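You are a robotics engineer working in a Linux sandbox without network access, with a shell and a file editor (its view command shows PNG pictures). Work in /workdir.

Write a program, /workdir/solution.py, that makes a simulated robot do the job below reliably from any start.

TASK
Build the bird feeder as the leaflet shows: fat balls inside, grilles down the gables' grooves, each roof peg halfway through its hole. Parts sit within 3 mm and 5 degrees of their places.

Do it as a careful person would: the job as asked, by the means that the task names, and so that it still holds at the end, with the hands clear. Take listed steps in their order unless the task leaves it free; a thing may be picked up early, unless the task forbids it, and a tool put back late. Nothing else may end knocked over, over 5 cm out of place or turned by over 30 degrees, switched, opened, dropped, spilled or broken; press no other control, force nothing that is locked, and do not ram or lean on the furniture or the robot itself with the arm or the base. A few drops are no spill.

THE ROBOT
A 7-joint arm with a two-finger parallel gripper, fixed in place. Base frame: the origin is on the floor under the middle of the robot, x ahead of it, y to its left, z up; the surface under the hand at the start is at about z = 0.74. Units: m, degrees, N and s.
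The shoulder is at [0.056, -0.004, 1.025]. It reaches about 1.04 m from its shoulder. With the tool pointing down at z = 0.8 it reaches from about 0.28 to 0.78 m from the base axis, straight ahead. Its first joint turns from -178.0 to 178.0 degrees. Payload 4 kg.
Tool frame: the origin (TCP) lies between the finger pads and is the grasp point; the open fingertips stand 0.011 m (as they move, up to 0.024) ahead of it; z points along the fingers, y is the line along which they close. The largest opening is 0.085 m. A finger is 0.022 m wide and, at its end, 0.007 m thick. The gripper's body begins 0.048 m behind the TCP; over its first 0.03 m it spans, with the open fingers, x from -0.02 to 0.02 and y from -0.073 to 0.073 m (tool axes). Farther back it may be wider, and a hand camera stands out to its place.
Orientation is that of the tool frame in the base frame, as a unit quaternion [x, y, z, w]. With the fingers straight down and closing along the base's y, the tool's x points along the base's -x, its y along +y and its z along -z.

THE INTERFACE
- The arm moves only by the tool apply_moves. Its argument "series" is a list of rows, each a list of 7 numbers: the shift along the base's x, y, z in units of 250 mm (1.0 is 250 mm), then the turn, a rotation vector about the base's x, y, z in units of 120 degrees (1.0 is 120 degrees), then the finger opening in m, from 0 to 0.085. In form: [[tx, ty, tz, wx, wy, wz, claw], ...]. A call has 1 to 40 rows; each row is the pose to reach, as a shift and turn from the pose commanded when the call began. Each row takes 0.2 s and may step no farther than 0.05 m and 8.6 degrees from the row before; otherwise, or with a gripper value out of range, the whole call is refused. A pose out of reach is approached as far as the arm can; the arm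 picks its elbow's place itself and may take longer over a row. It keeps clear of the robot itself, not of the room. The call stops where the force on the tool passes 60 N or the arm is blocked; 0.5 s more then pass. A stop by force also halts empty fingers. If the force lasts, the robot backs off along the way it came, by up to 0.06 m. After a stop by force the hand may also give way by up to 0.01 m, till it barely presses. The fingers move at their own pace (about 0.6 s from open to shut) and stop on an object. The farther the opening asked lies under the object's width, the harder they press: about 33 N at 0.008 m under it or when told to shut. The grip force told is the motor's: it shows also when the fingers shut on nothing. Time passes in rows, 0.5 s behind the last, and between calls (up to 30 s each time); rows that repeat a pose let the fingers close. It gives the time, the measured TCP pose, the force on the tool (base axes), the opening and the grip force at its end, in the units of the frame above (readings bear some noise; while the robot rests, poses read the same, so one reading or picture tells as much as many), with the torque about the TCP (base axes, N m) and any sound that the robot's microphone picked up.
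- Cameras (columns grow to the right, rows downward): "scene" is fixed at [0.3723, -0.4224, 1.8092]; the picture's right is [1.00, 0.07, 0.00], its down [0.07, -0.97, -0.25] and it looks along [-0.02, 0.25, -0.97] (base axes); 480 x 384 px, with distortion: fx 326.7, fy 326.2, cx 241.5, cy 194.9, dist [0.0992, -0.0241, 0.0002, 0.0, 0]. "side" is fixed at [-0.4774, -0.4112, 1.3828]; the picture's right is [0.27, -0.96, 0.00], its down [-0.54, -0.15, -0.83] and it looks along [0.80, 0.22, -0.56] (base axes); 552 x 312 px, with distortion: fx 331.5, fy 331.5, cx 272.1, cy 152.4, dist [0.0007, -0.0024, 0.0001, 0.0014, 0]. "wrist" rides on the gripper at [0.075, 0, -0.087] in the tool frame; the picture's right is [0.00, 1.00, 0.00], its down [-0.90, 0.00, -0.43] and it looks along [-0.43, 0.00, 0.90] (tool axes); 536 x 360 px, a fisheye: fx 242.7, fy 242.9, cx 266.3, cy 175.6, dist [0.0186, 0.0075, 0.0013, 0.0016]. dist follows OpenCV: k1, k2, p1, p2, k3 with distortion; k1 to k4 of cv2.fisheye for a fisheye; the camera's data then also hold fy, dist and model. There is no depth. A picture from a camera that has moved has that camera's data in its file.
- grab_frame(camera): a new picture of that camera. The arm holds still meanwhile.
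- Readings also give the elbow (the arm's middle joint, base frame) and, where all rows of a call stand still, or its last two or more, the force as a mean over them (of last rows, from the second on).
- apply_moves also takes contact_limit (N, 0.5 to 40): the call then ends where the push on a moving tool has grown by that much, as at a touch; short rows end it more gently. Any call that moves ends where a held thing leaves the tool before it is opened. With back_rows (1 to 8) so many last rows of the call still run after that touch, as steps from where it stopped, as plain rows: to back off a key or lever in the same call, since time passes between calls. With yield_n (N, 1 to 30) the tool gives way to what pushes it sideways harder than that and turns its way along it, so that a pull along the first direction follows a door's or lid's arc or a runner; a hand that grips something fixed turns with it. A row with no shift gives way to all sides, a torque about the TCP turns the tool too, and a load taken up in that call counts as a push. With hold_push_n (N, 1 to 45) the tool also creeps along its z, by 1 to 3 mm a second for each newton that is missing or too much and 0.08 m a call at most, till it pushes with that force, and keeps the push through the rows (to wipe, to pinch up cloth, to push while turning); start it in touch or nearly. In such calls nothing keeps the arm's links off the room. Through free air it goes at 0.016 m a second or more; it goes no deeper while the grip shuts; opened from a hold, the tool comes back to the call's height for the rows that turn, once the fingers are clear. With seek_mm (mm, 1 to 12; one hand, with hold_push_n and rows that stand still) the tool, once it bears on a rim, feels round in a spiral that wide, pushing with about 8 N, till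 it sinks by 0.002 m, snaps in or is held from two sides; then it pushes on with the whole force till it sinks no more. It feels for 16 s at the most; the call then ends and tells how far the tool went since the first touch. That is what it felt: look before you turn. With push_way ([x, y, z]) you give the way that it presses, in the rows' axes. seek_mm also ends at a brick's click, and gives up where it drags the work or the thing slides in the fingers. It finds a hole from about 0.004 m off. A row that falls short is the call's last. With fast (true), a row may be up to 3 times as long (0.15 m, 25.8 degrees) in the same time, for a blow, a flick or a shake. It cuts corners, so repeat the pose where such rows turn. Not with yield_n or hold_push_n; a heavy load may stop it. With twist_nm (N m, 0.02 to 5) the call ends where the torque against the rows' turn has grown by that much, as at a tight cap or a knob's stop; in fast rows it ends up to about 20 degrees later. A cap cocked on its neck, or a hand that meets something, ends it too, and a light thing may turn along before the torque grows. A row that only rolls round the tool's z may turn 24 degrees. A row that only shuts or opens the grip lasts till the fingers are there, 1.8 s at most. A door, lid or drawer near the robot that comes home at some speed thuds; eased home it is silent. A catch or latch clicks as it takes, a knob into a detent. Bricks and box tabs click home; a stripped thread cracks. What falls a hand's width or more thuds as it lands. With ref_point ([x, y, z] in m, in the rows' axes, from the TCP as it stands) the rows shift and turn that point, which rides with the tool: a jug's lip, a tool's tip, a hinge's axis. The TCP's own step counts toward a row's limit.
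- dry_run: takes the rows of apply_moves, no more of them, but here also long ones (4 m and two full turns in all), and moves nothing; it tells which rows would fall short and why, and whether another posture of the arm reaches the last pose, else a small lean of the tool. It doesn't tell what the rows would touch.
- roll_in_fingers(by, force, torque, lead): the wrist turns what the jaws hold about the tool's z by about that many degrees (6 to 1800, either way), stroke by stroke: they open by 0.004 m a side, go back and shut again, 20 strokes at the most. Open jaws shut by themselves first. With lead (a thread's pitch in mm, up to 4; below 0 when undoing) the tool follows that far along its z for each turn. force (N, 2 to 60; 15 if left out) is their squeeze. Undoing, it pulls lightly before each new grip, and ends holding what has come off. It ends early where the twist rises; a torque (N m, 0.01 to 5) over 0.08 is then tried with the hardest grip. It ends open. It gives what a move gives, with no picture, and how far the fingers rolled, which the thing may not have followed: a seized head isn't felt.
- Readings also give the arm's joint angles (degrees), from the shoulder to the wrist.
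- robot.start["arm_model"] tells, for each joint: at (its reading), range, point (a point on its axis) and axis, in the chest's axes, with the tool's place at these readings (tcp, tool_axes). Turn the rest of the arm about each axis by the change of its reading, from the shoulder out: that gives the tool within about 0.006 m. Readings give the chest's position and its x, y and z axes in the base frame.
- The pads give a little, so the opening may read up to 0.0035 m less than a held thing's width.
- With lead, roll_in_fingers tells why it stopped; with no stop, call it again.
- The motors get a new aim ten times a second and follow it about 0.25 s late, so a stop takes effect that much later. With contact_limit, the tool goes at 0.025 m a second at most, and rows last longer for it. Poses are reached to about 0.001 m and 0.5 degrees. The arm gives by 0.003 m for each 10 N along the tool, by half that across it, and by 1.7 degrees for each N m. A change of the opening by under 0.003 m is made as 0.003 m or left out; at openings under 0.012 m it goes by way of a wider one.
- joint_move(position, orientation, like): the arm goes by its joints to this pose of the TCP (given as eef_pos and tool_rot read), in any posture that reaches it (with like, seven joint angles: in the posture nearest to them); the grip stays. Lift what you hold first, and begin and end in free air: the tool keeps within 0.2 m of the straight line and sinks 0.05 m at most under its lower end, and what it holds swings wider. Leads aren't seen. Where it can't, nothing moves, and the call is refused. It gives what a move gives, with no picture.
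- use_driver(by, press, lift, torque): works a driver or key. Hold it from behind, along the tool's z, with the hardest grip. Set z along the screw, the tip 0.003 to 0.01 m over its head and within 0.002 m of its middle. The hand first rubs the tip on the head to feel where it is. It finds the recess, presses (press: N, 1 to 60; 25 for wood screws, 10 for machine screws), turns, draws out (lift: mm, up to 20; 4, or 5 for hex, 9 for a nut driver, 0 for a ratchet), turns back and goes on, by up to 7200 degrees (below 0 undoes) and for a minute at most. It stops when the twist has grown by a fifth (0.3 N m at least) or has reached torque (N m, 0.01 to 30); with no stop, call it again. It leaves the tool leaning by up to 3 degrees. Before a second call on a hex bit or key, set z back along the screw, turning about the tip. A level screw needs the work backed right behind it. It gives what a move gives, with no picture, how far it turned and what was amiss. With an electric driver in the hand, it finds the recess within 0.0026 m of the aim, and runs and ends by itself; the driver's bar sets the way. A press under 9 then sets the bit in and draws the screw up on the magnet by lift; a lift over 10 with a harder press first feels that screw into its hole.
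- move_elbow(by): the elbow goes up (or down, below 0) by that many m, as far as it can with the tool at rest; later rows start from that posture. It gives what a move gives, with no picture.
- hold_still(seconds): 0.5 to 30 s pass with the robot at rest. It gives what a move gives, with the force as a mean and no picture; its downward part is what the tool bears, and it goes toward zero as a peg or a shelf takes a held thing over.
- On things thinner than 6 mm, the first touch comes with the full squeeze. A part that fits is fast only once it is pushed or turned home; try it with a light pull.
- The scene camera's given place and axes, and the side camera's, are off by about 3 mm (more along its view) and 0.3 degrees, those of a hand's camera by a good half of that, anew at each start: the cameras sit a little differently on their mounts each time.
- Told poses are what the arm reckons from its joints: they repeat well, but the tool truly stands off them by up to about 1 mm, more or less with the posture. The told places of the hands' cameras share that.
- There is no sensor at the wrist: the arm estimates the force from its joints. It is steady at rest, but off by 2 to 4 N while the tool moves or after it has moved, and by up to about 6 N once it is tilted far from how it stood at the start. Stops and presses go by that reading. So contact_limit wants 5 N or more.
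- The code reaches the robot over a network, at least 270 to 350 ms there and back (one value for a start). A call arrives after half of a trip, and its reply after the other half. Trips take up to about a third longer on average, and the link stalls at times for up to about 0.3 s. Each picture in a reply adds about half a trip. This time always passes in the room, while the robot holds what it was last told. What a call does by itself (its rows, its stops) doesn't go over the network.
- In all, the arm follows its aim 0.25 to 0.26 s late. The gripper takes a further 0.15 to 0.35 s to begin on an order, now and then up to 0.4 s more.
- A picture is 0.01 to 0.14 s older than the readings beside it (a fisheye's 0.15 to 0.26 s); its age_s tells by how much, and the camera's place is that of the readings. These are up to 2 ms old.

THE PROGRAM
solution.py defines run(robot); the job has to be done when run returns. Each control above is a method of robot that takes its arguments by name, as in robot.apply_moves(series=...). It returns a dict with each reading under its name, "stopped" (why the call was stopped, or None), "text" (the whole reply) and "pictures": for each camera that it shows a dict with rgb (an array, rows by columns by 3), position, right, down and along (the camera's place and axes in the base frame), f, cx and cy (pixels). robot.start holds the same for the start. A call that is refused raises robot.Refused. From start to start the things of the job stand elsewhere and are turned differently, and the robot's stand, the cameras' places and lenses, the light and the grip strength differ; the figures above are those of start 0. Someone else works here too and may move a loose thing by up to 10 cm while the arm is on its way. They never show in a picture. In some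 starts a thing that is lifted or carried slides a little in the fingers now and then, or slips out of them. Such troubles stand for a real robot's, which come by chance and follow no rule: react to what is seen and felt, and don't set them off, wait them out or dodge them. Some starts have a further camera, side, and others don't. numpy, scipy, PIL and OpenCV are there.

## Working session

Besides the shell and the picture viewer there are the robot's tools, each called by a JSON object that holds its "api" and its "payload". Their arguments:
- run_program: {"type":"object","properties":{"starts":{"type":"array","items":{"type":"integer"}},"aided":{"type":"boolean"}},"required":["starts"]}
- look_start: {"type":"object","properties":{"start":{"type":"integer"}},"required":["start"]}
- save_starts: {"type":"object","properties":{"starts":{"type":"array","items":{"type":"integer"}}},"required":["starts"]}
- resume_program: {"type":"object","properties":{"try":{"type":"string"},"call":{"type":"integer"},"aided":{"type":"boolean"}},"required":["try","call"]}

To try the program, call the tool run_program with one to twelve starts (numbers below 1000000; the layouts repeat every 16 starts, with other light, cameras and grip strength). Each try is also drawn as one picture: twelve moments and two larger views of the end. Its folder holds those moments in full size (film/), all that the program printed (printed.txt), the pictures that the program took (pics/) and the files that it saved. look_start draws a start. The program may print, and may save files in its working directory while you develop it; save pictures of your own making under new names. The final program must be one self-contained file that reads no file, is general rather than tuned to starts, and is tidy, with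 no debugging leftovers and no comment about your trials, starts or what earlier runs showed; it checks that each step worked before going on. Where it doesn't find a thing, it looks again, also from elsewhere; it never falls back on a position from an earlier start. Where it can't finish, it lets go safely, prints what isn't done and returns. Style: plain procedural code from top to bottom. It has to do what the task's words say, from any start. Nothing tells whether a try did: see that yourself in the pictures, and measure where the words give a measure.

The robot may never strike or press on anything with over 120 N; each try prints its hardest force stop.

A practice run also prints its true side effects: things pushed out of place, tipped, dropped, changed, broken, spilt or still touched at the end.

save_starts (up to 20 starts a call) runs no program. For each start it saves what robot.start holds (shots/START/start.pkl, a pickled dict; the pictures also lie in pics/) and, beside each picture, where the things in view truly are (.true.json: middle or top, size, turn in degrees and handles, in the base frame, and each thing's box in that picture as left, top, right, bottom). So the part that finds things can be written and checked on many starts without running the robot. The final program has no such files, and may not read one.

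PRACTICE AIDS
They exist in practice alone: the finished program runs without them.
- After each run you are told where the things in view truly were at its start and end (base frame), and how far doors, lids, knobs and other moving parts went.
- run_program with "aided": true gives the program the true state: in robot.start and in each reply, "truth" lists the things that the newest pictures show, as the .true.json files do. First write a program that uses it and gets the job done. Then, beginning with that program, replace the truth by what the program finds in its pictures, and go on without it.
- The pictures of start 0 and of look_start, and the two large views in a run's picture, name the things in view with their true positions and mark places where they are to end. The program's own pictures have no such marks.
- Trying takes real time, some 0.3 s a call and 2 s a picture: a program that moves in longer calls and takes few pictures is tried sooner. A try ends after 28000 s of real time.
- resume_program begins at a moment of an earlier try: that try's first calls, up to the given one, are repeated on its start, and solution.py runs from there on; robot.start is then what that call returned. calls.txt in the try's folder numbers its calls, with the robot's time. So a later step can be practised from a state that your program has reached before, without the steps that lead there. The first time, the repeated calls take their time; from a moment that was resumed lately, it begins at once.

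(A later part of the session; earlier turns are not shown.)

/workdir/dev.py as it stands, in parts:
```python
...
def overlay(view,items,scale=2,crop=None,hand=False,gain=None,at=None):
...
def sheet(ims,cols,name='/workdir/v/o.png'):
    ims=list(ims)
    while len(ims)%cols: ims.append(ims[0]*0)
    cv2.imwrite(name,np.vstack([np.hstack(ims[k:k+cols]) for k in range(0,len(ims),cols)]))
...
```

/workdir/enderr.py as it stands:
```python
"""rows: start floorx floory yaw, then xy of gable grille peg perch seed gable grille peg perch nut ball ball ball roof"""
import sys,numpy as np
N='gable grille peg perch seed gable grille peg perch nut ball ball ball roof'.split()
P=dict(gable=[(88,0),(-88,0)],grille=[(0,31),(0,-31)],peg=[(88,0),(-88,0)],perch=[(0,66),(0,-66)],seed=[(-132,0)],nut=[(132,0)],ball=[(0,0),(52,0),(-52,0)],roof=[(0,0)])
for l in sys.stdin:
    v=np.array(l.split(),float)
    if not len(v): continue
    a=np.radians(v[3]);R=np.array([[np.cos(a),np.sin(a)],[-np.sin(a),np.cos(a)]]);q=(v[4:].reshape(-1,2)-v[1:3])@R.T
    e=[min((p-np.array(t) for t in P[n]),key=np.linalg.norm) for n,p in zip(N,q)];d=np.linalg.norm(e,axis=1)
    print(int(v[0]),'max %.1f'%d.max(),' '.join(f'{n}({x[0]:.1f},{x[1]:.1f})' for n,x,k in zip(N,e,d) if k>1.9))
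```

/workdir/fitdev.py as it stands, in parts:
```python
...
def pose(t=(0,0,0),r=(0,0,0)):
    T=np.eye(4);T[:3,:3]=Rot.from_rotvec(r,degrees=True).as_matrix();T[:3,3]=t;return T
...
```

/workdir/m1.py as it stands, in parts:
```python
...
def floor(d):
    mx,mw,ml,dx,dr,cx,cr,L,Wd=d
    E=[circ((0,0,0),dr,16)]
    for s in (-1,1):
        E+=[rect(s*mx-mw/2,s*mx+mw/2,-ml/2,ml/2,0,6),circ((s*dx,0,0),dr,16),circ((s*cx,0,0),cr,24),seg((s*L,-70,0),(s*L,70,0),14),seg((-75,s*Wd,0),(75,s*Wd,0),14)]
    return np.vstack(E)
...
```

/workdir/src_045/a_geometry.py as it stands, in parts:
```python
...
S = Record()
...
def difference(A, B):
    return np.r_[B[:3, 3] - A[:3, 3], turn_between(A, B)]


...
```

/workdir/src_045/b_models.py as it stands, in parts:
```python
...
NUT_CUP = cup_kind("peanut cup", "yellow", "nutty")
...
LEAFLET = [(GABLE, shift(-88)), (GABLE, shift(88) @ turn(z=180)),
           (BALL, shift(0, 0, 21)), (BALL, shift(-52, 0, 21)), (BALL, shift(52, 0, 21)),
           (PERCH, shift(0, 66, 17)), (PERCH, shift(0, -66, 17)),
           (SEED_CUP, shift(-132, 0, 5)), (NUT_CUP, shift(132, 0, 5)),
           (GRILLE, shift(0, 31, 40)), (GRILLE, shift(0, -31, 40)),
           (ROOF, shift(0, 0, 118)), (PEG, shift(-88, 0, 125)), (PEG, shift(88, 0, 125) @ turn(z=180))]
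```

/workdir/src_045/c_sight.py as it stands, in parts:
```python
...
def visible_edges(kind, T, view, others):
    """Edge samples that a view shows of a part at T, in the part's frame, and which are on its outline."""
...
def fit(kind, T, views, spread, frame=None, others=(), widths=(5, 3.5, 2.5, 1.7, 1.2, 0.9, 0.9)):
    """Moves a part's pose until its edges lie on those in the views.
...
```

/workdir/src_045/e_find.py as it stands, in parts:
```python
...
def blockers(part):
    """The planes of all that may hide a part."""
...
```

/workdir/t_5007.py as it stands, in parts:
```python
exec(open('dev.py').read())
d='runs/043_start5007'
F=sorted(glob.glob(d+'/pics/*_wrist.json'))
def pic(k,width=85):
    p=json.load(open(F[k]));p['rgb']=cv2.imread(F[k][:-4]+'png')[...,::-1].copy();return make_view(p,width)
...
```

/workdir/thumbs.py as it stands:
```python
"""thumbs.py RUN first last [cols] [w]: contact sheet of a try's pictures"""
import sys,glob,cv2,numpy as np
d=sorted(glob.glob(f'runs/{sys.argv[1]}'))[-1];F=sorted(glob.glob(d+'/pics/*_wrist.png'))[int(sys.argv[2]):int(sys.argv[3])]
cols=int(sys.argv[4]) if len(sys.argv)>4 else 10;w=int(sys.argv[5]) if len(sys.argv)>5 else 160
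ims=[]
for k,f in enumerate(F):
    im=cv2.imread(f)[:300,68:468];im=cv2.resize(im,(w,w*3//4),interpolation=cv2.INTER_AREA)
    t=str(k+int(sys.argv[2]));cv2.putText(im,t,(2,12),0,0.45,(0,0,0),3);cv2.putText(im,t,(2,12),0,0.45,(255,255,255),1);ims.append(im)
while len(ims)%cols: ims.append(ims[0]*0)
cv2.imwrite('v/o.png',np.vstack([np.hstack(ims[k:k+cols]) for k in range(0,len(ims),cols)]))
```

{"api": "run_program", "payload": {"starts": [6008,6009,6010,6011,6012,6013,6014,6015,6016,6017,6018,6019]}}

```text
start 6008: the program ran to its end; ended at 1213 s after 575 calls; force stops 0; side effects: none; picture: runs/045_start6008/film.png
truly, at the start (base frame, m): green gable middle [0.827, -0.085, 0.832], turned -135.0 degrees; wire grille middle [0.742, -0.036, 0.792], turned -135.0 degrees; short roof peg middle [0.419, -0.211, 0.767], turned -135.0 degrees; long perch middle [0.534, -0.096, 0.767], turned -135.0 degrees; sunflower seed cup middle [0.865, -0.01, 0.763], turned 136.0 degrees; green gable middle [0.778, -0.135, 0.832], turned 45.0 degrees; wire grille middle [0.703, 0.003, 0.792], turned -135.0 degrees; short roof peg middle [0.387, -0.179, 0.767], turned -135.0 degrees; long perch middle [0.502, -0.064, 0.767], turned -135.0 degrees; peanut cup middle [0.512, 0.024, 0.761], turned 27.0 degrees; fat ball middle [0.329, -0.244, 0.781], turned -135.0 degrees; fat ball middle [0.272, -0.301, 0.781], turned -135.0 degrees; fat ball middle [0.199, -0.397, 0.776], turned 41.0 degrees; red feeder roof middle [0.371, -0.442, 0.78], turned -45.0 degrees
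truly, at the end (base frame, m): green gable middle [0.512, -0.317, 0.839], turned -135.0 degrees; wire grille middle [0.596, -0.276, 0.816], turned 45.0 degrees; short roof peg middle [0.636, -0.193, 0.9], turned -135.0 degrees; long perch middle [0.619, -0.302, 0.793], turned 45.0 degrees; sunflower seed cup middle [0.666, -0.162, 0.781], turned 160.0 degrees; green gable middle [0.636, -0.193, 0.838], turned 45.0 degrees; wire grille middle [0.552, -0.232, 0.816], turned 45.0 degrees; short roof peg middle [0.511, -0.317, 0.9], turned -135.0 degrees; long perch middle [0.526, -0.209, 0.793], turned -135.0 degrees; peanut cup middle [0.48, -0.348, 0.781], turned -49.0 degrees; fat ball middle [0.573, -0.255, 0.797], turned -60.0 degrees; fat ball middle [0.61, -0.218, 0.797], turned -1.0 degrees; fat ball middle [0.536, -0.292, 0.797], turned 11.0 degrees; red feeder roof middle [0.574, -0.254, 0.884], turned -135.0 degrees; joinery board middle [0.534, -0.216, 0.759], turned -135.0 degrees; feeder floor middle [0.573, -0.255, 0.776], turned -135.0 degrees
The feeder is built.

start 6009: the program ran to its end; ended at 1169 s after 577 calls; force stops 0; side effects: none; picture: runs/045_start6009/film.png
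truly, at the start (base frame, m): green gable middle [0.595, 0.375, 0.832], turned -90.0 degrees; wire grille middle [0.5, 0.349, 0.792], turned -90.0 degrees; short roof peg middle [0.395, -0.003, 0.767], turned -90.0 degrees; long perch middle [0.395, 0.16, 0.767], turned -90.0 degrees; sunflower seed cup middle [0.3, 0.441, 0.763], turned -91.0 degrees; green gable middle [0.595, 0.305, 0.832], turned 90.0 degrees; wire grille middle [0.445, 0.349, 0.792], turned -90.0 degrees; short roof peg middle [0.35, -0.003, 0.767], turned -90.0 degrees; long perch middle [0.35, 0.16, 0.767], turned -90.0 degrees; peanut cup middle [0.296, 0.124, 0.761], turned 171.0 degrees; fat ball middle [0.355, -0.09, 0.781], turned -90.0 degrees; fat ball middle [0.31, -0.159, 0.776], turned 101.0 degrees; fat ball middle [0.302, -0.333, 0.764], turned 123.0 degrees; red feeder roof middle [0.482, -0.237, 0.78], turned -5.0 degrees; feeder floor middle [0.535, 0.075, 0.776], turned -90.0 degrees; joinery board middle [0.48, 0.075, 0.759], turned -90.0 degrees
truly, at the end (base frame, m): green gable middle [0.535, -0.012, 0.839], turned -90.0 degrees; wire grille middle [0.567, 0.077, 0.816], turned 90.0 degrees; short roof peg middle [0.535, 0.163, 0.9], turned -90.0 degrees; long perch middle [0.601, 0.076, 0.793], turned -90.0 degrees; sunflower seed cup middle [0.535, 0.207, 0.781], turned 54.0 degrees; green gable middle [0.535, 0.164, 0.838], turned 90.0 degrees; wire grille middle [0.505, 0.077, 0.816], turned -90.0 degrees; short roof peg middle [0.535, -0.013, 0.9], turned -90.0 degrees; long perch middle [0.469, 0.076, 0.793], turned -90.0 degrees; peanut cup middle [0.535, -0.056, 0.781], turned 99.0 degrees; fat ball middle [0.535, 0.075, 0.797], turned -15.0 degrees;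 fat ball middle [0.535, 0.127, 0.797], turned 177.0 degrees; fat ball middle [0.535, 0.023, 0.797], turned 17.0 degrees; red feeder roof middle [0.535, 0.075, 0.884], turned -90.0 degrees; joinery board middle [0.48, 0.075, 0.759], turned -90.0 degrees; feeder floor middle [0.535, 0.075, 0.776], turned -90.0 degrees
The feeder is built.

start 6010: the program ran to its end; ended at 1043 s after 518 calls; force stops 0; side effects: none; picture: runs/045_start6010/film.png
truly, at the start (base frame, m): green gable middle [0.545, 0.375, 0.832], turned -90.0 degrees; wire grille middle [0.45, 0.349, 0.792], turned -90.0 degrees; short roof peg middle [0.345, -0.003, 0.767], turned -90.0 degrees; long perch middle [0.345, 0.16, 0.767], turned -90.0 degrees; sunflower seed cup middle [0.297, 0.429, 0.767], turned 94.0 degrees; green gable middle [0.545, 0.305, 0.832], turned 90.0 degrees; wire grille middle [0.395, 0.349, 0.792], turned -90.0 degrees; short roof peg middle [0.3, -0.003, 0.767], turned -90.0 degrees; long perch middle [0.3, 0.16, 0.767], turned -90.0 degrees; peanut cup middle [0.235, 0.155, 0.755], turned 166.0 degrees; fat ball middle [0.305, -0.09, 0.781], turned -90.0 degrees; fat ball middle [0.305, -0.17, 0.781], turned -90.0 degrees; fat ball middle [0.242, -0.375, 0.764], turned -104.0 degrees; red feeder roof middle [0.475, -0.2, 0.78], turned 0.0 degrees; joinery board middle [0.43, 0.075, 0.759], turned -90.0 degrees
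truly, at the end (base frame, m): green gable middle [0.485, -0.012, 0.839], turned -90.0 degrees; wire grille middle [0.516, 0.077, 0.816], turned -90.0 degrees; short roof peg middle [0.485, 0.164, 0.9], turned -90.0 degrees; long perch middle [0.551, 0.075, 0.793], turned -90.0 degrees; sunflower seed cup middle [0.486, 0.208, 0.781], turned 166.0 degrees; green gable middle [0.485, 0.164, 0.838], turned 90.0 degrees; wire grille middle [0.454, 0.077, 0.816], turned 90.0 degrees; short roof peg middle [0.485, -0.013, 0.9], turned 90.0 degrees; long perch middle [0.419, 0.075, 0.793], turned -90.0 degrees; peanut cup middle [0.485, -0.056, 0.781], turned 93.0 degrees; fat ball middle [0.485, 0.075, 0.797], turned -15.0 degrees; fat ball middle [0.485, 0.127, 0.797], turned 30.0 degrees; fat ball middle [0.485, 0.023, 0.797], turned 122.0 degrees; red feeder roof middle [0.485, 0.076, 0.884], turned 90.0 degrees; joinery board middle [0.43, 0.075, 0.759], turned -90.0 degrees; feeder floor middle [0.485, 0.075, 0.776], turned -90.0 degrees
The feeder is built.

start 6011: the program ran to its end; ended at 1207 s after 623 calls; force stops 0; side effects: none; picture: runs/045_start6011/film.png
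truly, at the start (base frame, m): green gable middle [0.495, 0.425, 0.832], turned -90.0 degrees; wire grille middle [0.4, 0.399, 0.792], turned -90.0 degrees; short roof peg middle [0.295, 0.047, 0.767], turned -90.0 degrees; long perch middle [0.295, 0.21, 0.767], turned -90.0 degrees; sunflower seed cup middle [0.199, 0.437, 0.762], turned -119.0 degrees; green gable middle [0.495, 0.355, 0.832], turned 90.0 degrees; wire grille middle [0.345, 0.399, 0.792], turned -90.0 degrees; short roof peg middle [0.25, 0.047, 0.767], turned -90.0 degrees; long perch middle [0.25, 0.21, 0.767], turned -90.0 degrees; peanut cup middle [0.453, 0.475, 0.767], turned -21.0 degrees; fat ball middle [0.255, -0.04, 0.781], turned -90.0 degrees; fat ball middle [0.255, -0.12, 0.781], turned -90.0 degrees; fat ball middle [0.193, -0.251, 0.764], turned -35.0 degrees; red feeder roof middle [0.425, -0.15, 0.78], turned 0.0 degrees; joinery board middle [0.38, 0.125, 0.759], turned -90.0 degrees; feeder floor middle [0.435, 0.125, 0.776], turned -90.0 degrees
truly, at the end (base frame, m): green gable middle [0.435, 0.038, 0.839], turned -90.0 degrees; wire grille middle [0.466, 0.127, 0.816], turned -90.0 degrees; short roof peg middle [0.435, 0.214, 0.9], turned -90.0 degrees; long perch middle [0.502, 0.126, 0.793], turned -90.0 degrees; sunflower seed cup middle [0.436, 0.257, 0.781], turned -52.0 degrees; green gable middle [0.435, 0.214, 0.838], turned 90.0 degrees; wire grille middle [0.404, 0.127, 0.816], turned -90.0 degrees; short roof peg middle [0.435, 0.038, 0.9], turned 90.0 degrees; long perch middle [0.369, 0.125, 0.793], turned -90.0 degrees; peanut cup middle [0.435, -0.006, 0.781], turned -57.0 degrees; fat ball middle [0.435, 0.125, 0.797], turned -31.0 degrees; fat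 ball middle [0.435, 0.177, 0.797], turned 41.0 degrees; fat ball middle [0.435, 0.073, 0.797], turned -171.0 degrees; red feeder roof middle [0.436, 0.126, 0.884], turned 90.0 degrees; joinery board middle [0.38, 0.125, 0.759], turned -90.0 degrees; feeder floor middle [0.435, 0.125, 0.776], turned -90.0 degrees
The feeder is built.

start 6012: the program ran to its end; ended at 1105 s after 526 calls; force stops 0; side effects: none; picture: runs/045_start6012/film.png
truly, at the start (base frame, m): green gable middle [0.686, -0.156, 0.832], turned -135.0 degrees; wire grille middle [0.6, -0.107, 0.792], turned -135.0 degrees; short roof peg middle [0.277, -0.281, 0.767], turned -135.0 degrees; long perch middle [0.392, -0.166, 0.767], turned -135.0 degrees; sunflower seed cup middle [0.574, 0.018, 0.767], turned -155.0 degrees; green gable middle [0.636, -0.205, 0.832], turned 45.0 degrees; wire grille middle [0.561, -0.068, 0.792], turned -135.0 degrees; short roof peg middle [0.245, -0.25, 0.767], turned -135.0 degrees; long perch middle [0.361, -0.134, 0.767], turned -135.0 degrees; peanut cup middle [0.483, 0.059, 0.763], turned 38.0 degrees; fat ball middle [0.187, -0.315, 0.781], turned -135.0 degrees; fat ball middle [0.131, -0.371, 0.781], turned -135.0 degrees; fat ball middle [0.074, -0.428, 0.781], turned -135.0 degrees; red feeder roof middle [0.23, -0.513, 0.78], turned -45.0 degrees; feeder floor middle [0.432, -0.325, 0.776], turned -135.0 degrees; boiled egg middle [0.057, -0.594, 0.772], turned -135.0 degrees
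truly, at the end (base frame, m): green gable middle [0.369, -0.387, 0.838], turned -135.0 degrees; wire grille middle [0.454, -0.346, 0.816], turned -135.0 degrees; short roof peg middle [0.494, -0.262, 0.9], turned -135.0 degrees; long perch middle [0.478, -0.371, 0.793], turned -135.0 degrees; sunflower seed cup middle [0.525, -0.232, 0.781], turned 97.0 degrees; green gable middle [0.493, -0.262, 0.838], turned 45.0 degrees; wire grille middle [0.41, -0.302, 0.816], turned 45.0 degrees; short roof peg middle [0.368, -0.388, 0.9], turned -135.0 degrees; long perch middle [0.385, -0.278, 0.793], turned -135.0 degrees; peanut cup middle [0.339, -0.418, 0.781], turned -25.0 degrees; fat ball middle [0.431, -0.325, 0.797], turned -75.0 degrees; fat ball middle [0.468, -0.288, 0.797], turned -1.0 degrees; fat ball middle [0.395, -0.362, 0.797], turned 164.0 degrees; red feeder roof middle [0.431, -0.325, 0.884], turned -135.0 degrees; joinery board middle [0.393, -0.287, 0.759], turned -135.0 degrees; feeder floor middle [0.431, -0.325, 0.776], turned -135.0 degrees
The feeder is built.

start 6013: the program ran to its end; ended at 1190 s after 555 calls; force stops 0; side effects: none; picture: runs/045_start6013/film.png
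truly, at the start (base frame, m): green gable middle [0.721, -0.12, 0.832], turned -135.0 degrees; wire grille middle [0.636, -0.071, 0.792], turned -135.0 degrees; short roof peg middle [0.313, -0.246, 0.767], turned -135.0 degrees; long perch middle [0.428, -0.131, 0.767], turned -135.0 degrees; sunflower seed cup middle [0.563, 0.105, 0.767], turned 131.0 degrees; green gable middle [0.672, -0.17, 0.832], turned 45.0 degrees; wire grille middle [0.597, -0.033, 0.792], turned -135.0 degrees; short roof peg middle [0.281, -0.214, 0.767], turned -135.0 degrees; long perch middle [0.396, -0.099, 0.767], turned -135.0 degrees; peanut cup middle [0.735, -0.049, 0.767], turned 14.0 degrees; fat ball middle [0.275, -0.327, 0.776], turned -145.0 degrees; fat ball middle [0.166, -0.336, 0.781], turned -135.0 degrees; fat ball middle [0.053, -0.392, 0.776], turned 104.0 degrees; red feeder roof middle [0.265, -0.477, 0.78], turned -45.0 degrees; feeder floor middle [0.467, -0.29, 0.776], turned -135.0 degrees; joinery board middle [0.428, -0.251, 0.759], turned -135.0 degrees
truly, at the end (base frame, m): green gable middle [0.404, -0.351, 0.838], turned -135.0 degrees; wire grille middle [0.489, -0.31, 0.816], turned 45.0 degrees; short roof peg middle [0.529, -0.227, 0.9], turned -135.0 degrees; long perch middle [0.513, -0.336, 0.793], turned 45.0 degrees; sunflower seed cup middle [0.56, -0.196, 0.781], turned -163.0 degrees; green gable middle [0.529, -0.227, 0.838], turned 45.0 degrees; wire grille middle [0.445, -0.267, 0.816], turned -135.0 degrees; short roof peg middle [0.404, -0.352, 0.9], turned -135.0 degrees; long perch middle [0.42, -0.242, 0.793], turned -135.0 degrees; peanut cup middle [0.374, -0.383, 0.781], turned 18.0 degrees; fat ball middle [0.467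, -0.29, 0.797], turned -146.0 degrees; fat ball middle [0.503, -0.253, 0.797], turned -1.0 degrees; fat ball middle [0.43, -0.327, 0.797], turned 30.0 degrees; red feeder roof middle [0.467, -0.29, 0.884], turned 45.0 degrees; joinery board middle [0.428, -0.251, 0.759], turned -135.0 degrees; feeder floor middle [0.467, -0.29, 0.776], turned -135.0 degrees
The feeder is built.

start 6014: the program ran to its end; ended at 1100 s after 530 calls; force stops 0; side effects: none; picture: runs/045_start6014/film.png
truly, at the start (base frame, m): green gable middle [0.757, -0.085, 0.832], turned -135.0 degrees; wire grille middle [0.671, -0.036, 0.792], turned -135.0 degrees; short roof peg middle [0.348, -0.211, 0.767], turned -135.0 degrees; long perch middle [0.463, -0.096, 0.767], turned -135.0 degrees; sunflower seed cup middle [0.56, 0.075, 0.767], turned 52.0 degrees; green gable middle [0.707, -0.134, 0.832], turned 45.0 degrees; wire grille middle [0.632, 0.003, 0.792], turned -135.0 degrees; short roof peg middle [0.316, -0.179, 0.767], turned -135.0 degrees; long perch middle [0.431, -0.064, 0.767], turned -135.0 degrees; peanut cup middle [0.428, 0.007, 0.762], turned -160.0 degrees; fat ball middle [0.258, -0.244, 0.781], turned -135.0 degrees; fat ball middle [0.201, -0.301, 0.781], turned -135.0 degrees; fat ball middle [0.145, -0.357, 0.781], turned -135.0 degrees; red feeder roof middle [0.3, -0.442, 0.78], turned -45.0 degrees; joinery board middle [0.463, -0.216, 0.759], turned -135.0 degrees; feeder floor middle [0.502, -0.255, 0.776], turned -135.0 degrees
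truly, at the end (base frame, m): green gable middle [0.44, -0.317, 0.839], turned -135.0 degrees; wire grille middle [0.525, -0.276, 0.816], turned -135.0 degrees; short roof peg middle [0.564, -0.193, 0.9], turned -135.0 degrees; long perch middle [0.549, -0.302, 0.793], turned -135.0 degrees; sunflower seed cup middle [0.596, -0.161, 0.781], turned -177.0 degrees; green gable middle [0.565, -0.192, 0.838], turned 45.0 degrees; wire grille middle [0.481, -0.232, 0.816], turned 45.0 degrees; short roof peg middle [0.439, -0.317, 0.9], turned -135.0 degrees; long perch middle [0.455, -0.208, 0.793], turned -135.0 degrees; peanut cup middle [0.409, -0.347, 0.781], turned 124.0 degrees; fat ball middle [0.502, -0.255, 0.797], turned -90.0 degrees; fat ball middle [0.539, -0.218, 0.797], turned -2.0 degrees; fat ball middle [0.465, -0.291, 0.797], turned -165.0 degrees; red feeder roof middle [0.503, -0.254, 0.884], turned 45.0 degrees; joinery board middle [0.463, -0.216, 0.759], turned -135.0 degrees; feeder floor middle [0.502, -0.255, 0.776], turned -135.0 degrees
The feeder is built.

start 6015: the program ran to its end; ended at 1122 s after 550 calls; force stops 0; side effects: none; picture: runs/045_start6015/film.png
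truly, at the start (base frame, m): green gable middle [0.686, -0.085, 0.832], turned -135.0 degrees; wire grille middle [0.6, -0.036, 0.792], turned -135.0 degrees; short roof peg middle [0.277, -0.211, 0.767], turned -135.0 degrees; long perch middle [0.392, -0.096, 0.767], turned -135.0 degrees; sunflower seed cup middle [0.704, -0.011, 0.767], turned -24.0 degrees; green gable middle [0.636, -0.134, 0.832], turned 45.0 degrees; wire grille middle [0.561, 0.003, 0.792], turned -135.0 degrees; short roof peg middle [0.245, -0.179, 0.767], turned -135.0 degrees; long perch middle [0.361, -0.064, 0.767], turned -135.0 degrees; peanut cup middle [0.742, -0.077, 0.767], turned -113.0 degrees; fat ball middle [0.187, -0.244, 0.781], turned -135.0 degrees; fat ball middle [0.131, -0.301, 0.781], turned -135.0 degrees; fat ball middle [0.035, -0.34, 0.776], turned 111.0 degrees; red feeder roof middle [0.23, -0.442, 0.78], turned -45.0 degrees; feeder floor middle [0.431, -0.255, 0.776], turned -135.0 degrees; joinery board middle [0.393, -0.216, 0.759], turned -135.0 degrees
truly, at the end (base frame, m): green gable middle [0.369, -0.317, 0.838], turned -135.0 degrees; wire grille middle [0.455, -0.276, 0.816], turned -135.0 degrees; short roof peg middle [0.494, -0.192, 0.9], turned 45.0 degrees; long perch middle [0.479, -0.301, 0.793], turned -135.0 degrees; sunflower seed cup middle [0.525, -0.162, 0.781], turned 84.0 degrees; green gable middle [0.494, -0.192, 0.838], turned 45.0 degrees; wire grille middle [0.41, -0.232, 0.816], turned -135.0 degrees; short roof peg middle [0.369, -0.317, 0.9], turned 45.0 degrees; long perch middle [0.385, -0.208, 0.793], turned -135.0 degrees; fat ball middle [0.431, -0.255, 0.797], turned -60.0 degrees; fat ball middle [0.468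, -0.218, 0.797], turned -1.0 degrees; fat ball middle [0.395, -0.291, 0.797], turned 36.0 degrees; red feeder roof middle [0.431, -0.254, 0.884], turned 45.0 degrees; joinery board middle [0.393, -0.216, 0.759], turned -135.0 degrees; feeder floor middle [0.432, -0.255, 0.776], turned -135.0 degrees
The feeder is built.

start 6016: the program ran to its end; ended at 1094 s after 531 calls; force stops 0; side effects: none; picture: runs/045_start6016/film.png
truly, at the start (base frame, m): green gable middle [0.651, -0.12, 0.832], turned -135.0 degrees; wire grille middle [0.565, -0.071, 0.792], turned -135.0 degrees; short roof peg middle [0.242, -0.246, 0.767], turned -135.0 degrees; long perch middle [0.357, -0.131, 0.767], turned -135.0 degrees; sunflower seed cup middle [0.675, -0.054, 0.767], turned -81.0 degrees; green gable middle [0.601, -0.17, 0.832], turned 45.0 degrees; wire grille middle [0.526, -0.033, 0.792], turned -135.0 degrees; short roof peg middle [0.21, -0.214, 0.767], turned -135.0 degrees; long perch middle [0.325, -0.099, 0.767], turned -135.0 degrees; peanut cup middle [0.4, 0.03, 0.767], turned 1.0 degrees; fat ball middle [0.152, -0.279, 0.781], turned -135.0 degrees; fat ball middle [0.063, -0.31, 0.776], turned 135.0 degrees; fat ball middle [-0.01, -0.402, 0.776], turned 77.0 degrees; red feeder roof middle [0.194, -0.477, 0.78], turned -45.0 degrees; feeder floor middle [0.396, -0.29, 0.776], turned -135.0 degrees; joinery board middle [0.357, -0.251, 0.759], turned -135.0 degrees
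truly, at the end (base frame, m): green gable middle [0.334, -0.352, 0.838], turned -135.0 degrees; wire grille middle [0.419, -0.311, 0.816], turned 45.0 degrees; short roof peg middle [0.459, -0.227, 0.9], turned -135.0 degrees; long perch middle [0.442, -0.337, 0.793], turned -135.0 degrees; sunflower seed cup middle [0.489, -0.197, 0.781], turned 40.0 degrees; green gable middle [0.459, -0.227, 0.838], turned 45.0 degrees; wire grille middle [0.375, -0.267, 0.816], turned 45.0 degrees; short roof peg middle [0.333, -0.352, 0.9], turned -135.0 degrees; long perch middle [0.349, -0.243, 0.793], turned 45.0 degrees; peanut cup middle [0.303, -0.383, 0.781], turned -34.0 degrees; fat ball middle [0.396, -0.29, 0.797], turned -59.0 degrees; fat ball middle [0.433, -0.253, 0.797], turned -152.0 degrees; fat ball middle [0.359, -0.327, 0.797], turned -29.0 degrees; red feeder roof middle [0.397, -0.29, 0.884], turned 45.0 degrees; joinery board middle [0.357, -0.251, 0.759], turned -135.0 degrees; feeder floor middle [0.396, -0.29, 0.776], turned -135.0 degrees
The feeder is built.

start 6017: the program ran to its end; ended at 1110 s after 524 calls; force stops 0; side effects: none; picture: runs/045_start6017/film.png
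truly, at the start (base frame, m): green gable middle [0.651, -0.12, 0.832], turned -135.0 degrees; wire grille middle [0.565, -0.072, 0.792], turned -135.0 degrees; short roof peg middle [0.242, -0.246, 0.767], turned -135.0 degrees; long perch middle [0.357, -0.131, 0.767], turned -135.0 degrees; sunflower seed cup middle [0.52, 0.087, 0.767], turned 69.0 degrees; green gable middle [0.601, -0.17, 0.832], turned 45.0 degrees; wire grille middle [0.526, -0.033, 0.792], turned -135.0 degrees; short roof peg middle [0.21, -0.214, 0.767], turned -135.0 degrees; long perch middle [0.325, -0.099, 0.767], turned -135.0 degrees; peanut cup middle [0.455, 0.049, 0.767], turned 136.0 degrees; fat ball middle [0.152, -0.279, 0.781], turned -135.0 degrees; fat ball middle [0.095, -0.336, 0.781], turned -135.0 degrees; fat ball middle [0.0, -0.41, 0.776], turned -168.0 degrees; red feeder roof middle [0.194, -0.477, 0.78], turned -45.0 degrees; feeder floor middle [0.396, -0.29, 0.776], turned -135.0 degrees; joinery board middle [0.357, -0.251, 0.759], turned -135.0 degrees
truly, at the end (base frame, m): green gable middle [0.334, -0.352, 0.839], turned -135.0 degrees; wire grille middle [0.418, -0.31, 0.816], turned -135.0 degrees; short roof peg middle [0.458, -0.227, 0.9], turned 45.0 degrees; long perch middle [0.443, -0.336, 0.793], turned -135.0 degrees; sunflower seed cup middle [0.489, -0.197, 0.781], turned -22.0 degrees; green gable middle [0.458, -0.227, 0.838], turned 45.0 degrees; wire grille middle [0.375, -0.267, 0.816], turned -135.0 degrees; short roof peg middle [0.333, -0.352, 0.9], turned -135.0 degrees; long perch middle [0.349, -0.243, 0.793], turned -135.0 degrees; peanut cup middle [0.303, -0.383, 0.781], turned 124.0 degrees; fat ball middle [0.396,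 -0.29, 0.797], turned -90.0 degrees; fat ball middle [0.433, -0.253, 0.797], turned -1.0 degrees; fat ball middle [0.359, -0.327, 0.797], turned 43.0 degrees; red feeder roof middle [0.395, -0.29, 0.884], turned 45.0 degrees; joinery board middle [0.357, -0.251, 0.759], turned -135.0 degrees; feeder floor middle [0.396, -0.29, 0.776], turned -135.0 degrees
The feeder is built.

start 6018: the program ran to its end; ended at 1093 s after 518 calls; force stops 0; side effects: none; picture: runs/045_start6018/film.png
truly, at the start (base frame, m): green gable middle [0.595, 0.425, 0.832], turned -90.0 degrees; wire grille middle [0.5, 0.399, 0.792], turned -90.0 degrees; short roof peg middle [0.395, 0.047, 0.767], turned -90.0 degrees; long perch middle [0.395, 0.21, 0.767], turned -90.0 degrees; sunflower seed cup middle [0.294, 0.234, 0.761], turned -163.0 degrees; green gable middle [0.595, 0.355, 0.832], turned 90.0 degrees; wire grille middle [0.445, 0.399, 0.792], turned -90.0 degrees; short roof peg middle [0.35, 0.047, 0.767], turned -90.0 degrees; long perch middle [0.35, 0.21, 0.767], turned -90.0 degrees; peanut cup middle [0.366, 0.408, 0.767], turned 151.0 degrees; fat ball middle [0.355, -0.04, 0.781], turned -90.0 degrees; fat ball middle [0.355, -0.12, 0.781], turned -90.0 degrees; fat ball middle [0.36, -0.295, 0.764], turned 37.0 degrees; red feeder roof middle [0.539, -0.174, 0.78], turned 167.0 degrees; boiled egg middle [0.46, -0.33, 0.772], turned -90.0 degrees; pepper shaker middle [0.37, -0.333, 0.769], turned -89.0 degrees
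truly, at the end (base frame, m): green gable middle [0.535, 0.037, 0.838], turned -90.0 degrees; wire grille middle [0.566, 0.126, 0.816], turned -90.0 degrees; short roof peg middle [0.535, 0.213, 0.9], turned -90.0 degrees; long perch middle [0.601, 0.125, 0.793], turned -90.0 degrees; sunflower seed cup middle [0.535, 0.257, 0.781], turned -92.0 degrees; green gable middle [0.535, 0.213, 0.838], turned 90.0 degrees; wire grille middle [0.504, 0.126, 0.816], turned -90.0 degrees; short roof peg middle [0.535, 0.037, 0.9], turned -90.0 degrees; long perch middle [0.469, 0.125, 0.793], turned -90.0 degrees; peanut cup middle [0.536, -0.006, 0.781], turned -173.0 degrees; fat ball middle [0.535, 0.125, 0.797], turned -45.0 degrees; fat ball middle [0.535, 0.177, 0.797], turned 59.0 degrees; fat ball middle [0.535, 0.073, 0.797], turned -113.0 degrees; red feeder roof middle [0.535, 0.126, 0.884], turned -90.0 degrees; joinery board middle [0.48, 0.125, 0.759], turned -90.0 degrees; feeder floor middle [0.535, 0.125, 0.776], turned -90.0 degrees
The feeder is built.

start 6019: the program ran to its end; ended at 1165 s after 561 calls; force stops 0; side effects: none; picture: runs/045_start6019/film.png
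truly, at the start (base frame, m): green gable middle [0.757, -0.014, 0.832], turned -135.0 degrees; wire grille middle [0.671, 0.035, 0.792], turned -135.0 degrees; short roof peg middle [0.348, -0.14, 0.767], turned -135.0 degrees; long perch middle [0.463, -0.025, 0.767], turned -135.0 degrees; sunflower seed cup middle [0.613, 0.118, 0.767], turned 169.0 degrees; green gable middle [0.707, -0.064, 0.832], turned 45.0 degrees; wire grille middle [0.632, 0.073, 0.792], turned -135.0 degrees; short roof peg middle [0.316, -0.108, 0.767], turned -135.0 degrees; long perch middle [0.431, 0.007, 0.767], turned -135.0 degrees; peanut cup middle [0.422, 0.072, 0.762], turned -63.0 degrees; fat ball middle [0.258, -0.173, 0.781], turned -135.0 degrees; fat ball middle [0.201, -0.23, 0.781], turned -135.0 degrees; fat ball middle [0.081, -0.355, 0.764], turned -54.0 degrees; red feeder roof middle [0.3, -0.371, 0.78], turned -45.0 degrees; feeder floor middle [0.502, -0.184, 0.776], turned -135.0 degrees; joinery board middle [0.463, -0.145, 0.759], turned -135.0 degrees
truly, at the end (base frame, m): green gable middle [0.44, -0.246, 0.838], turned -135.0 degrees; wire grille middle [0.526, -0.205, 0.816], turned -135.0 degrees; short roof peg middle [0.565, -0.121, 0.9], turned -135.0 degrees; long perch middle [0.549, -0.23, 0.793], turned -135.0 degrees; sunflower seed cup middle [0.596, -0.09, 0.781], turned 86.0 degrees; green gable middle [0.565, -0.121, 0.838], turned 45.0 degrees; wire grille middle [0.482, -0.161, 0.816], turned -135.0 degrees; short roof peg middle [0.44, -0.246, 0.9], turned -135.0 degrees; long perch middle [0.456, -0.137, 0.793], turned -135.0 degrees; peanut cup middle [0.41, -0.277, 0.781], turned -94.0 degrees; fat ball middle [0.502, -0.184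, 0.797], turned -90.0 degrees; fat ball middle [0.539, -0.147, 0.797], turned -1.0 degrees; fat ball middle [0.465, -0.221, 0.797], turned -145.0 degrees; red feeder roof middle [0.502, -0.184, 0.884], turned -135.0 degrees; joinery board middle [0.463, -0.145, 0.759], turned -135.0 degrees; feeder floor middle [0.502, -0.184, 0.776], turned -135.0 degrees
The feeder is built.
```

```bash
cd /workdir && python enderr.py <<'E'
6008 573 -255 -135 512 -317 596 -276 636 -193 619 -302 666 -162 636 -193 552 -232 511 -317 526 -209 480 -348 573 -255 610 -218 536 -292 574 -254
6009 535 75 -90 535 -12 567 77 535 163 601 76 535 207 535 164 505 77 535 -13 469 76 535 -56 535 75 535 127 535 23 535 75
6010 485 75 -90 485 -12 516 77 485 164 551 75 486 208 485 164 454 77 485 -13 419 75 485 -56 485 75 485 127 485 23 485 76
6011 435 125 -90 435 38 466 127 435 214 502 126 436 257 435 214 404 127 435 38 369 125 435 -6 435 125 435 177 435 73 436 126
6012 431 -325 -135 369 -387 454 -346 494 -262 478 -371 525 -232 493 -262 410 -302 368 -388 385 -278 339 -418 431 -325 468 -288 395 -362 431 -325
6013 467 -290 -135 404 -351 489 -310 529 -227 513 -336 560 -196 529 -227 445 -267 404 -352 420 -242 374 -383 467 -290 503 -253 430 -327 467 -290
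6014 502 -255 -135 440 -317 525 -276 564 -193 549 -302 596 -161 565 -192 481 -232 439 -317 455 -208 409 -347 502 -255 539 -218 465 -291 503 -254
6015 432 -255 -135 369 -317 455 -276 494 -192 479 -301 525 -162 494 -192 410 -232 369 -317 385 -208 339 -348 431 -255 468 -218 395 -291 431 -254
6016 396 -290 -135 334 -352 419 -311 459 -227 442 -337 489 -197 459 -227 375 -267 333 -352 349 -243 303 -383 396 -290 433 -253 359 -327 397 -290
6017 396 -290 -135 334 -352 418 -310 458 -227 443 -336 489 -197 458 -227 375 -267 333 -352 349 -243 303 -383 396 -290 433 -253 359 -327 395 -290
6018 535 125 -90 535 37 566 126 535 213 601 125 535 257 535 213 504 126 535 37 469 125 536 -6 535 125 535 177 535 73 535 126
6019 502 -184 -135 440 -246 526 -205 565 -121 549 -230 596 -90 565 -121 482 -161 440 -246 456 -137 410 -277 502 -184 539 -147 465 -221 502 -184
E
for s in $(seq 6008 6019); do echo -n "$s:$(ls runs/045_start$s/pics/*_wrist.png | wc -l) "; done; echo
sed -n 1,11p t_5007.py | sed "s/043_start5007/045_start6015/" > t_6015.py; cat >> t_6015.py <<'E'
def note(*a): pass
for p,(k,seat) in zip(S.parts[1:],LEAFLET): p.seat=seat;p.pose=S.floor.pose@seat
q=S.parts[9];views=[pic(k,0) for k in range(len(F)-12,len(F))]
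good=[v for v in views if len(visible_edges(NUT_CUP,q.pose,v,blockers(q))[0])>25]
P,s=fit(NUT_CUP,q.pose,good,(3,3,3,3,3,0.1),None,blockers(q));print(len(good),'nut cup vs seat',difference(q.pose,P),round(s,2))
sheet([overlay(v,[(NUT_CUP,q.pose,blockers(q))],3,(420,420)) for v in good[:4]],min(4,len(good)),'/workdir/v/cup.png')
E
python t_6015.py
```

```text
6008 max 1.4 
6009 max 2.2 grille(-2.0,1.0) grille(-2.0,1.0)
6010 max 2.0 grille(-2.0,0.0) grille(-2.0,0.0)
6011 max 2.0 grille(-2.0,0.0) grille(-2.0,0.0)
6012 max 1.4 
6013 max 1.9 grille(-1.4,-1.3)
6014 max 1.4 
6015 max 1.4 
6016 max 1.4 
6017 max 1.9 grille(-1.4,-1.3)
6018 max 1.4 
6019 max 2.3 grille(-2.1,0.8) grille(-2.1,0.6)
6008:154 6009:147 6010:142 6011:146 6012:140 6013:152 6014:142 6015:155 6016:142 6017:146 6018:142 6019:156 
7 nut cup vs seat [-1.11  0.5   0.04 -0.01  0.59  0.  ] 0.67
```

View /workdir/v/cup.png

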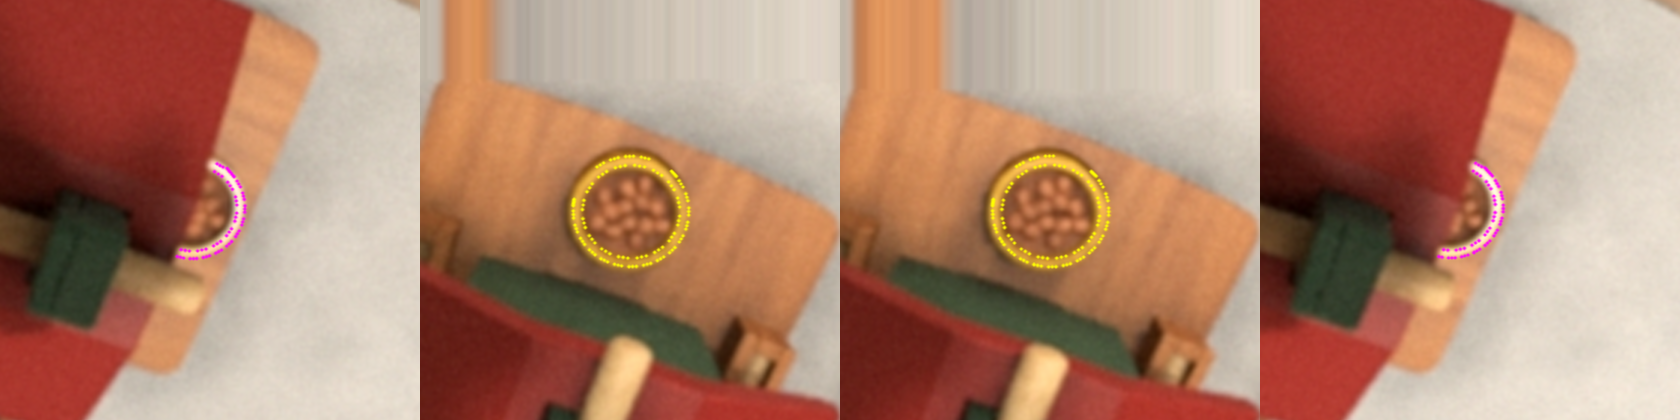

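View /workdir/runs/045_start6011/film.png

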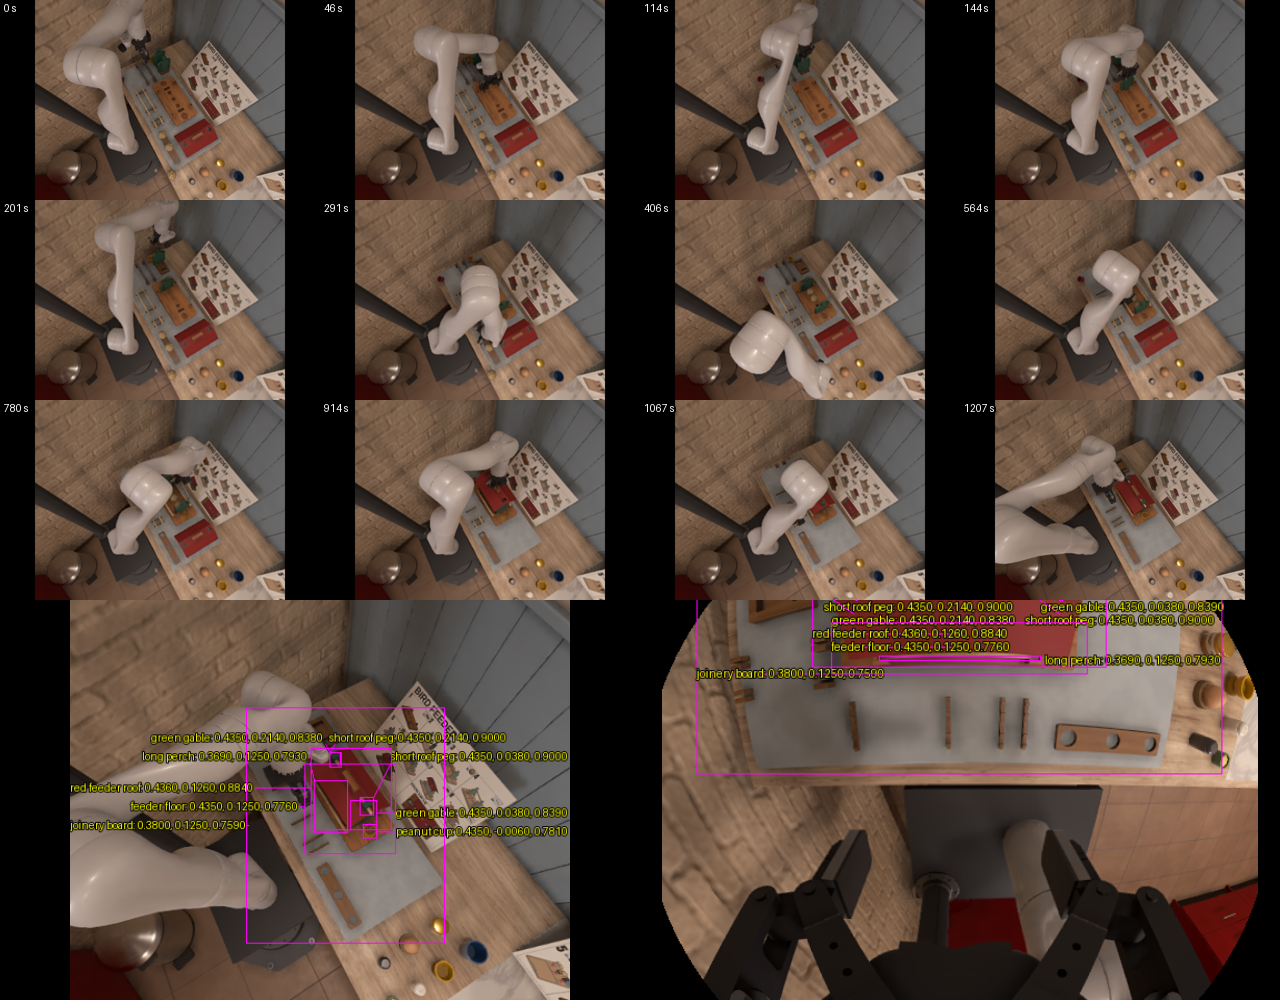

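```bash
cd /workdir && for s in 6008 6013 6015 6019 6011; do python thumbs.py 045_start$s 13 160 15 128; cp v/o.png v/s$s.png; done; cmp solution.py solution_045.py && echo same
```

```text
same
```

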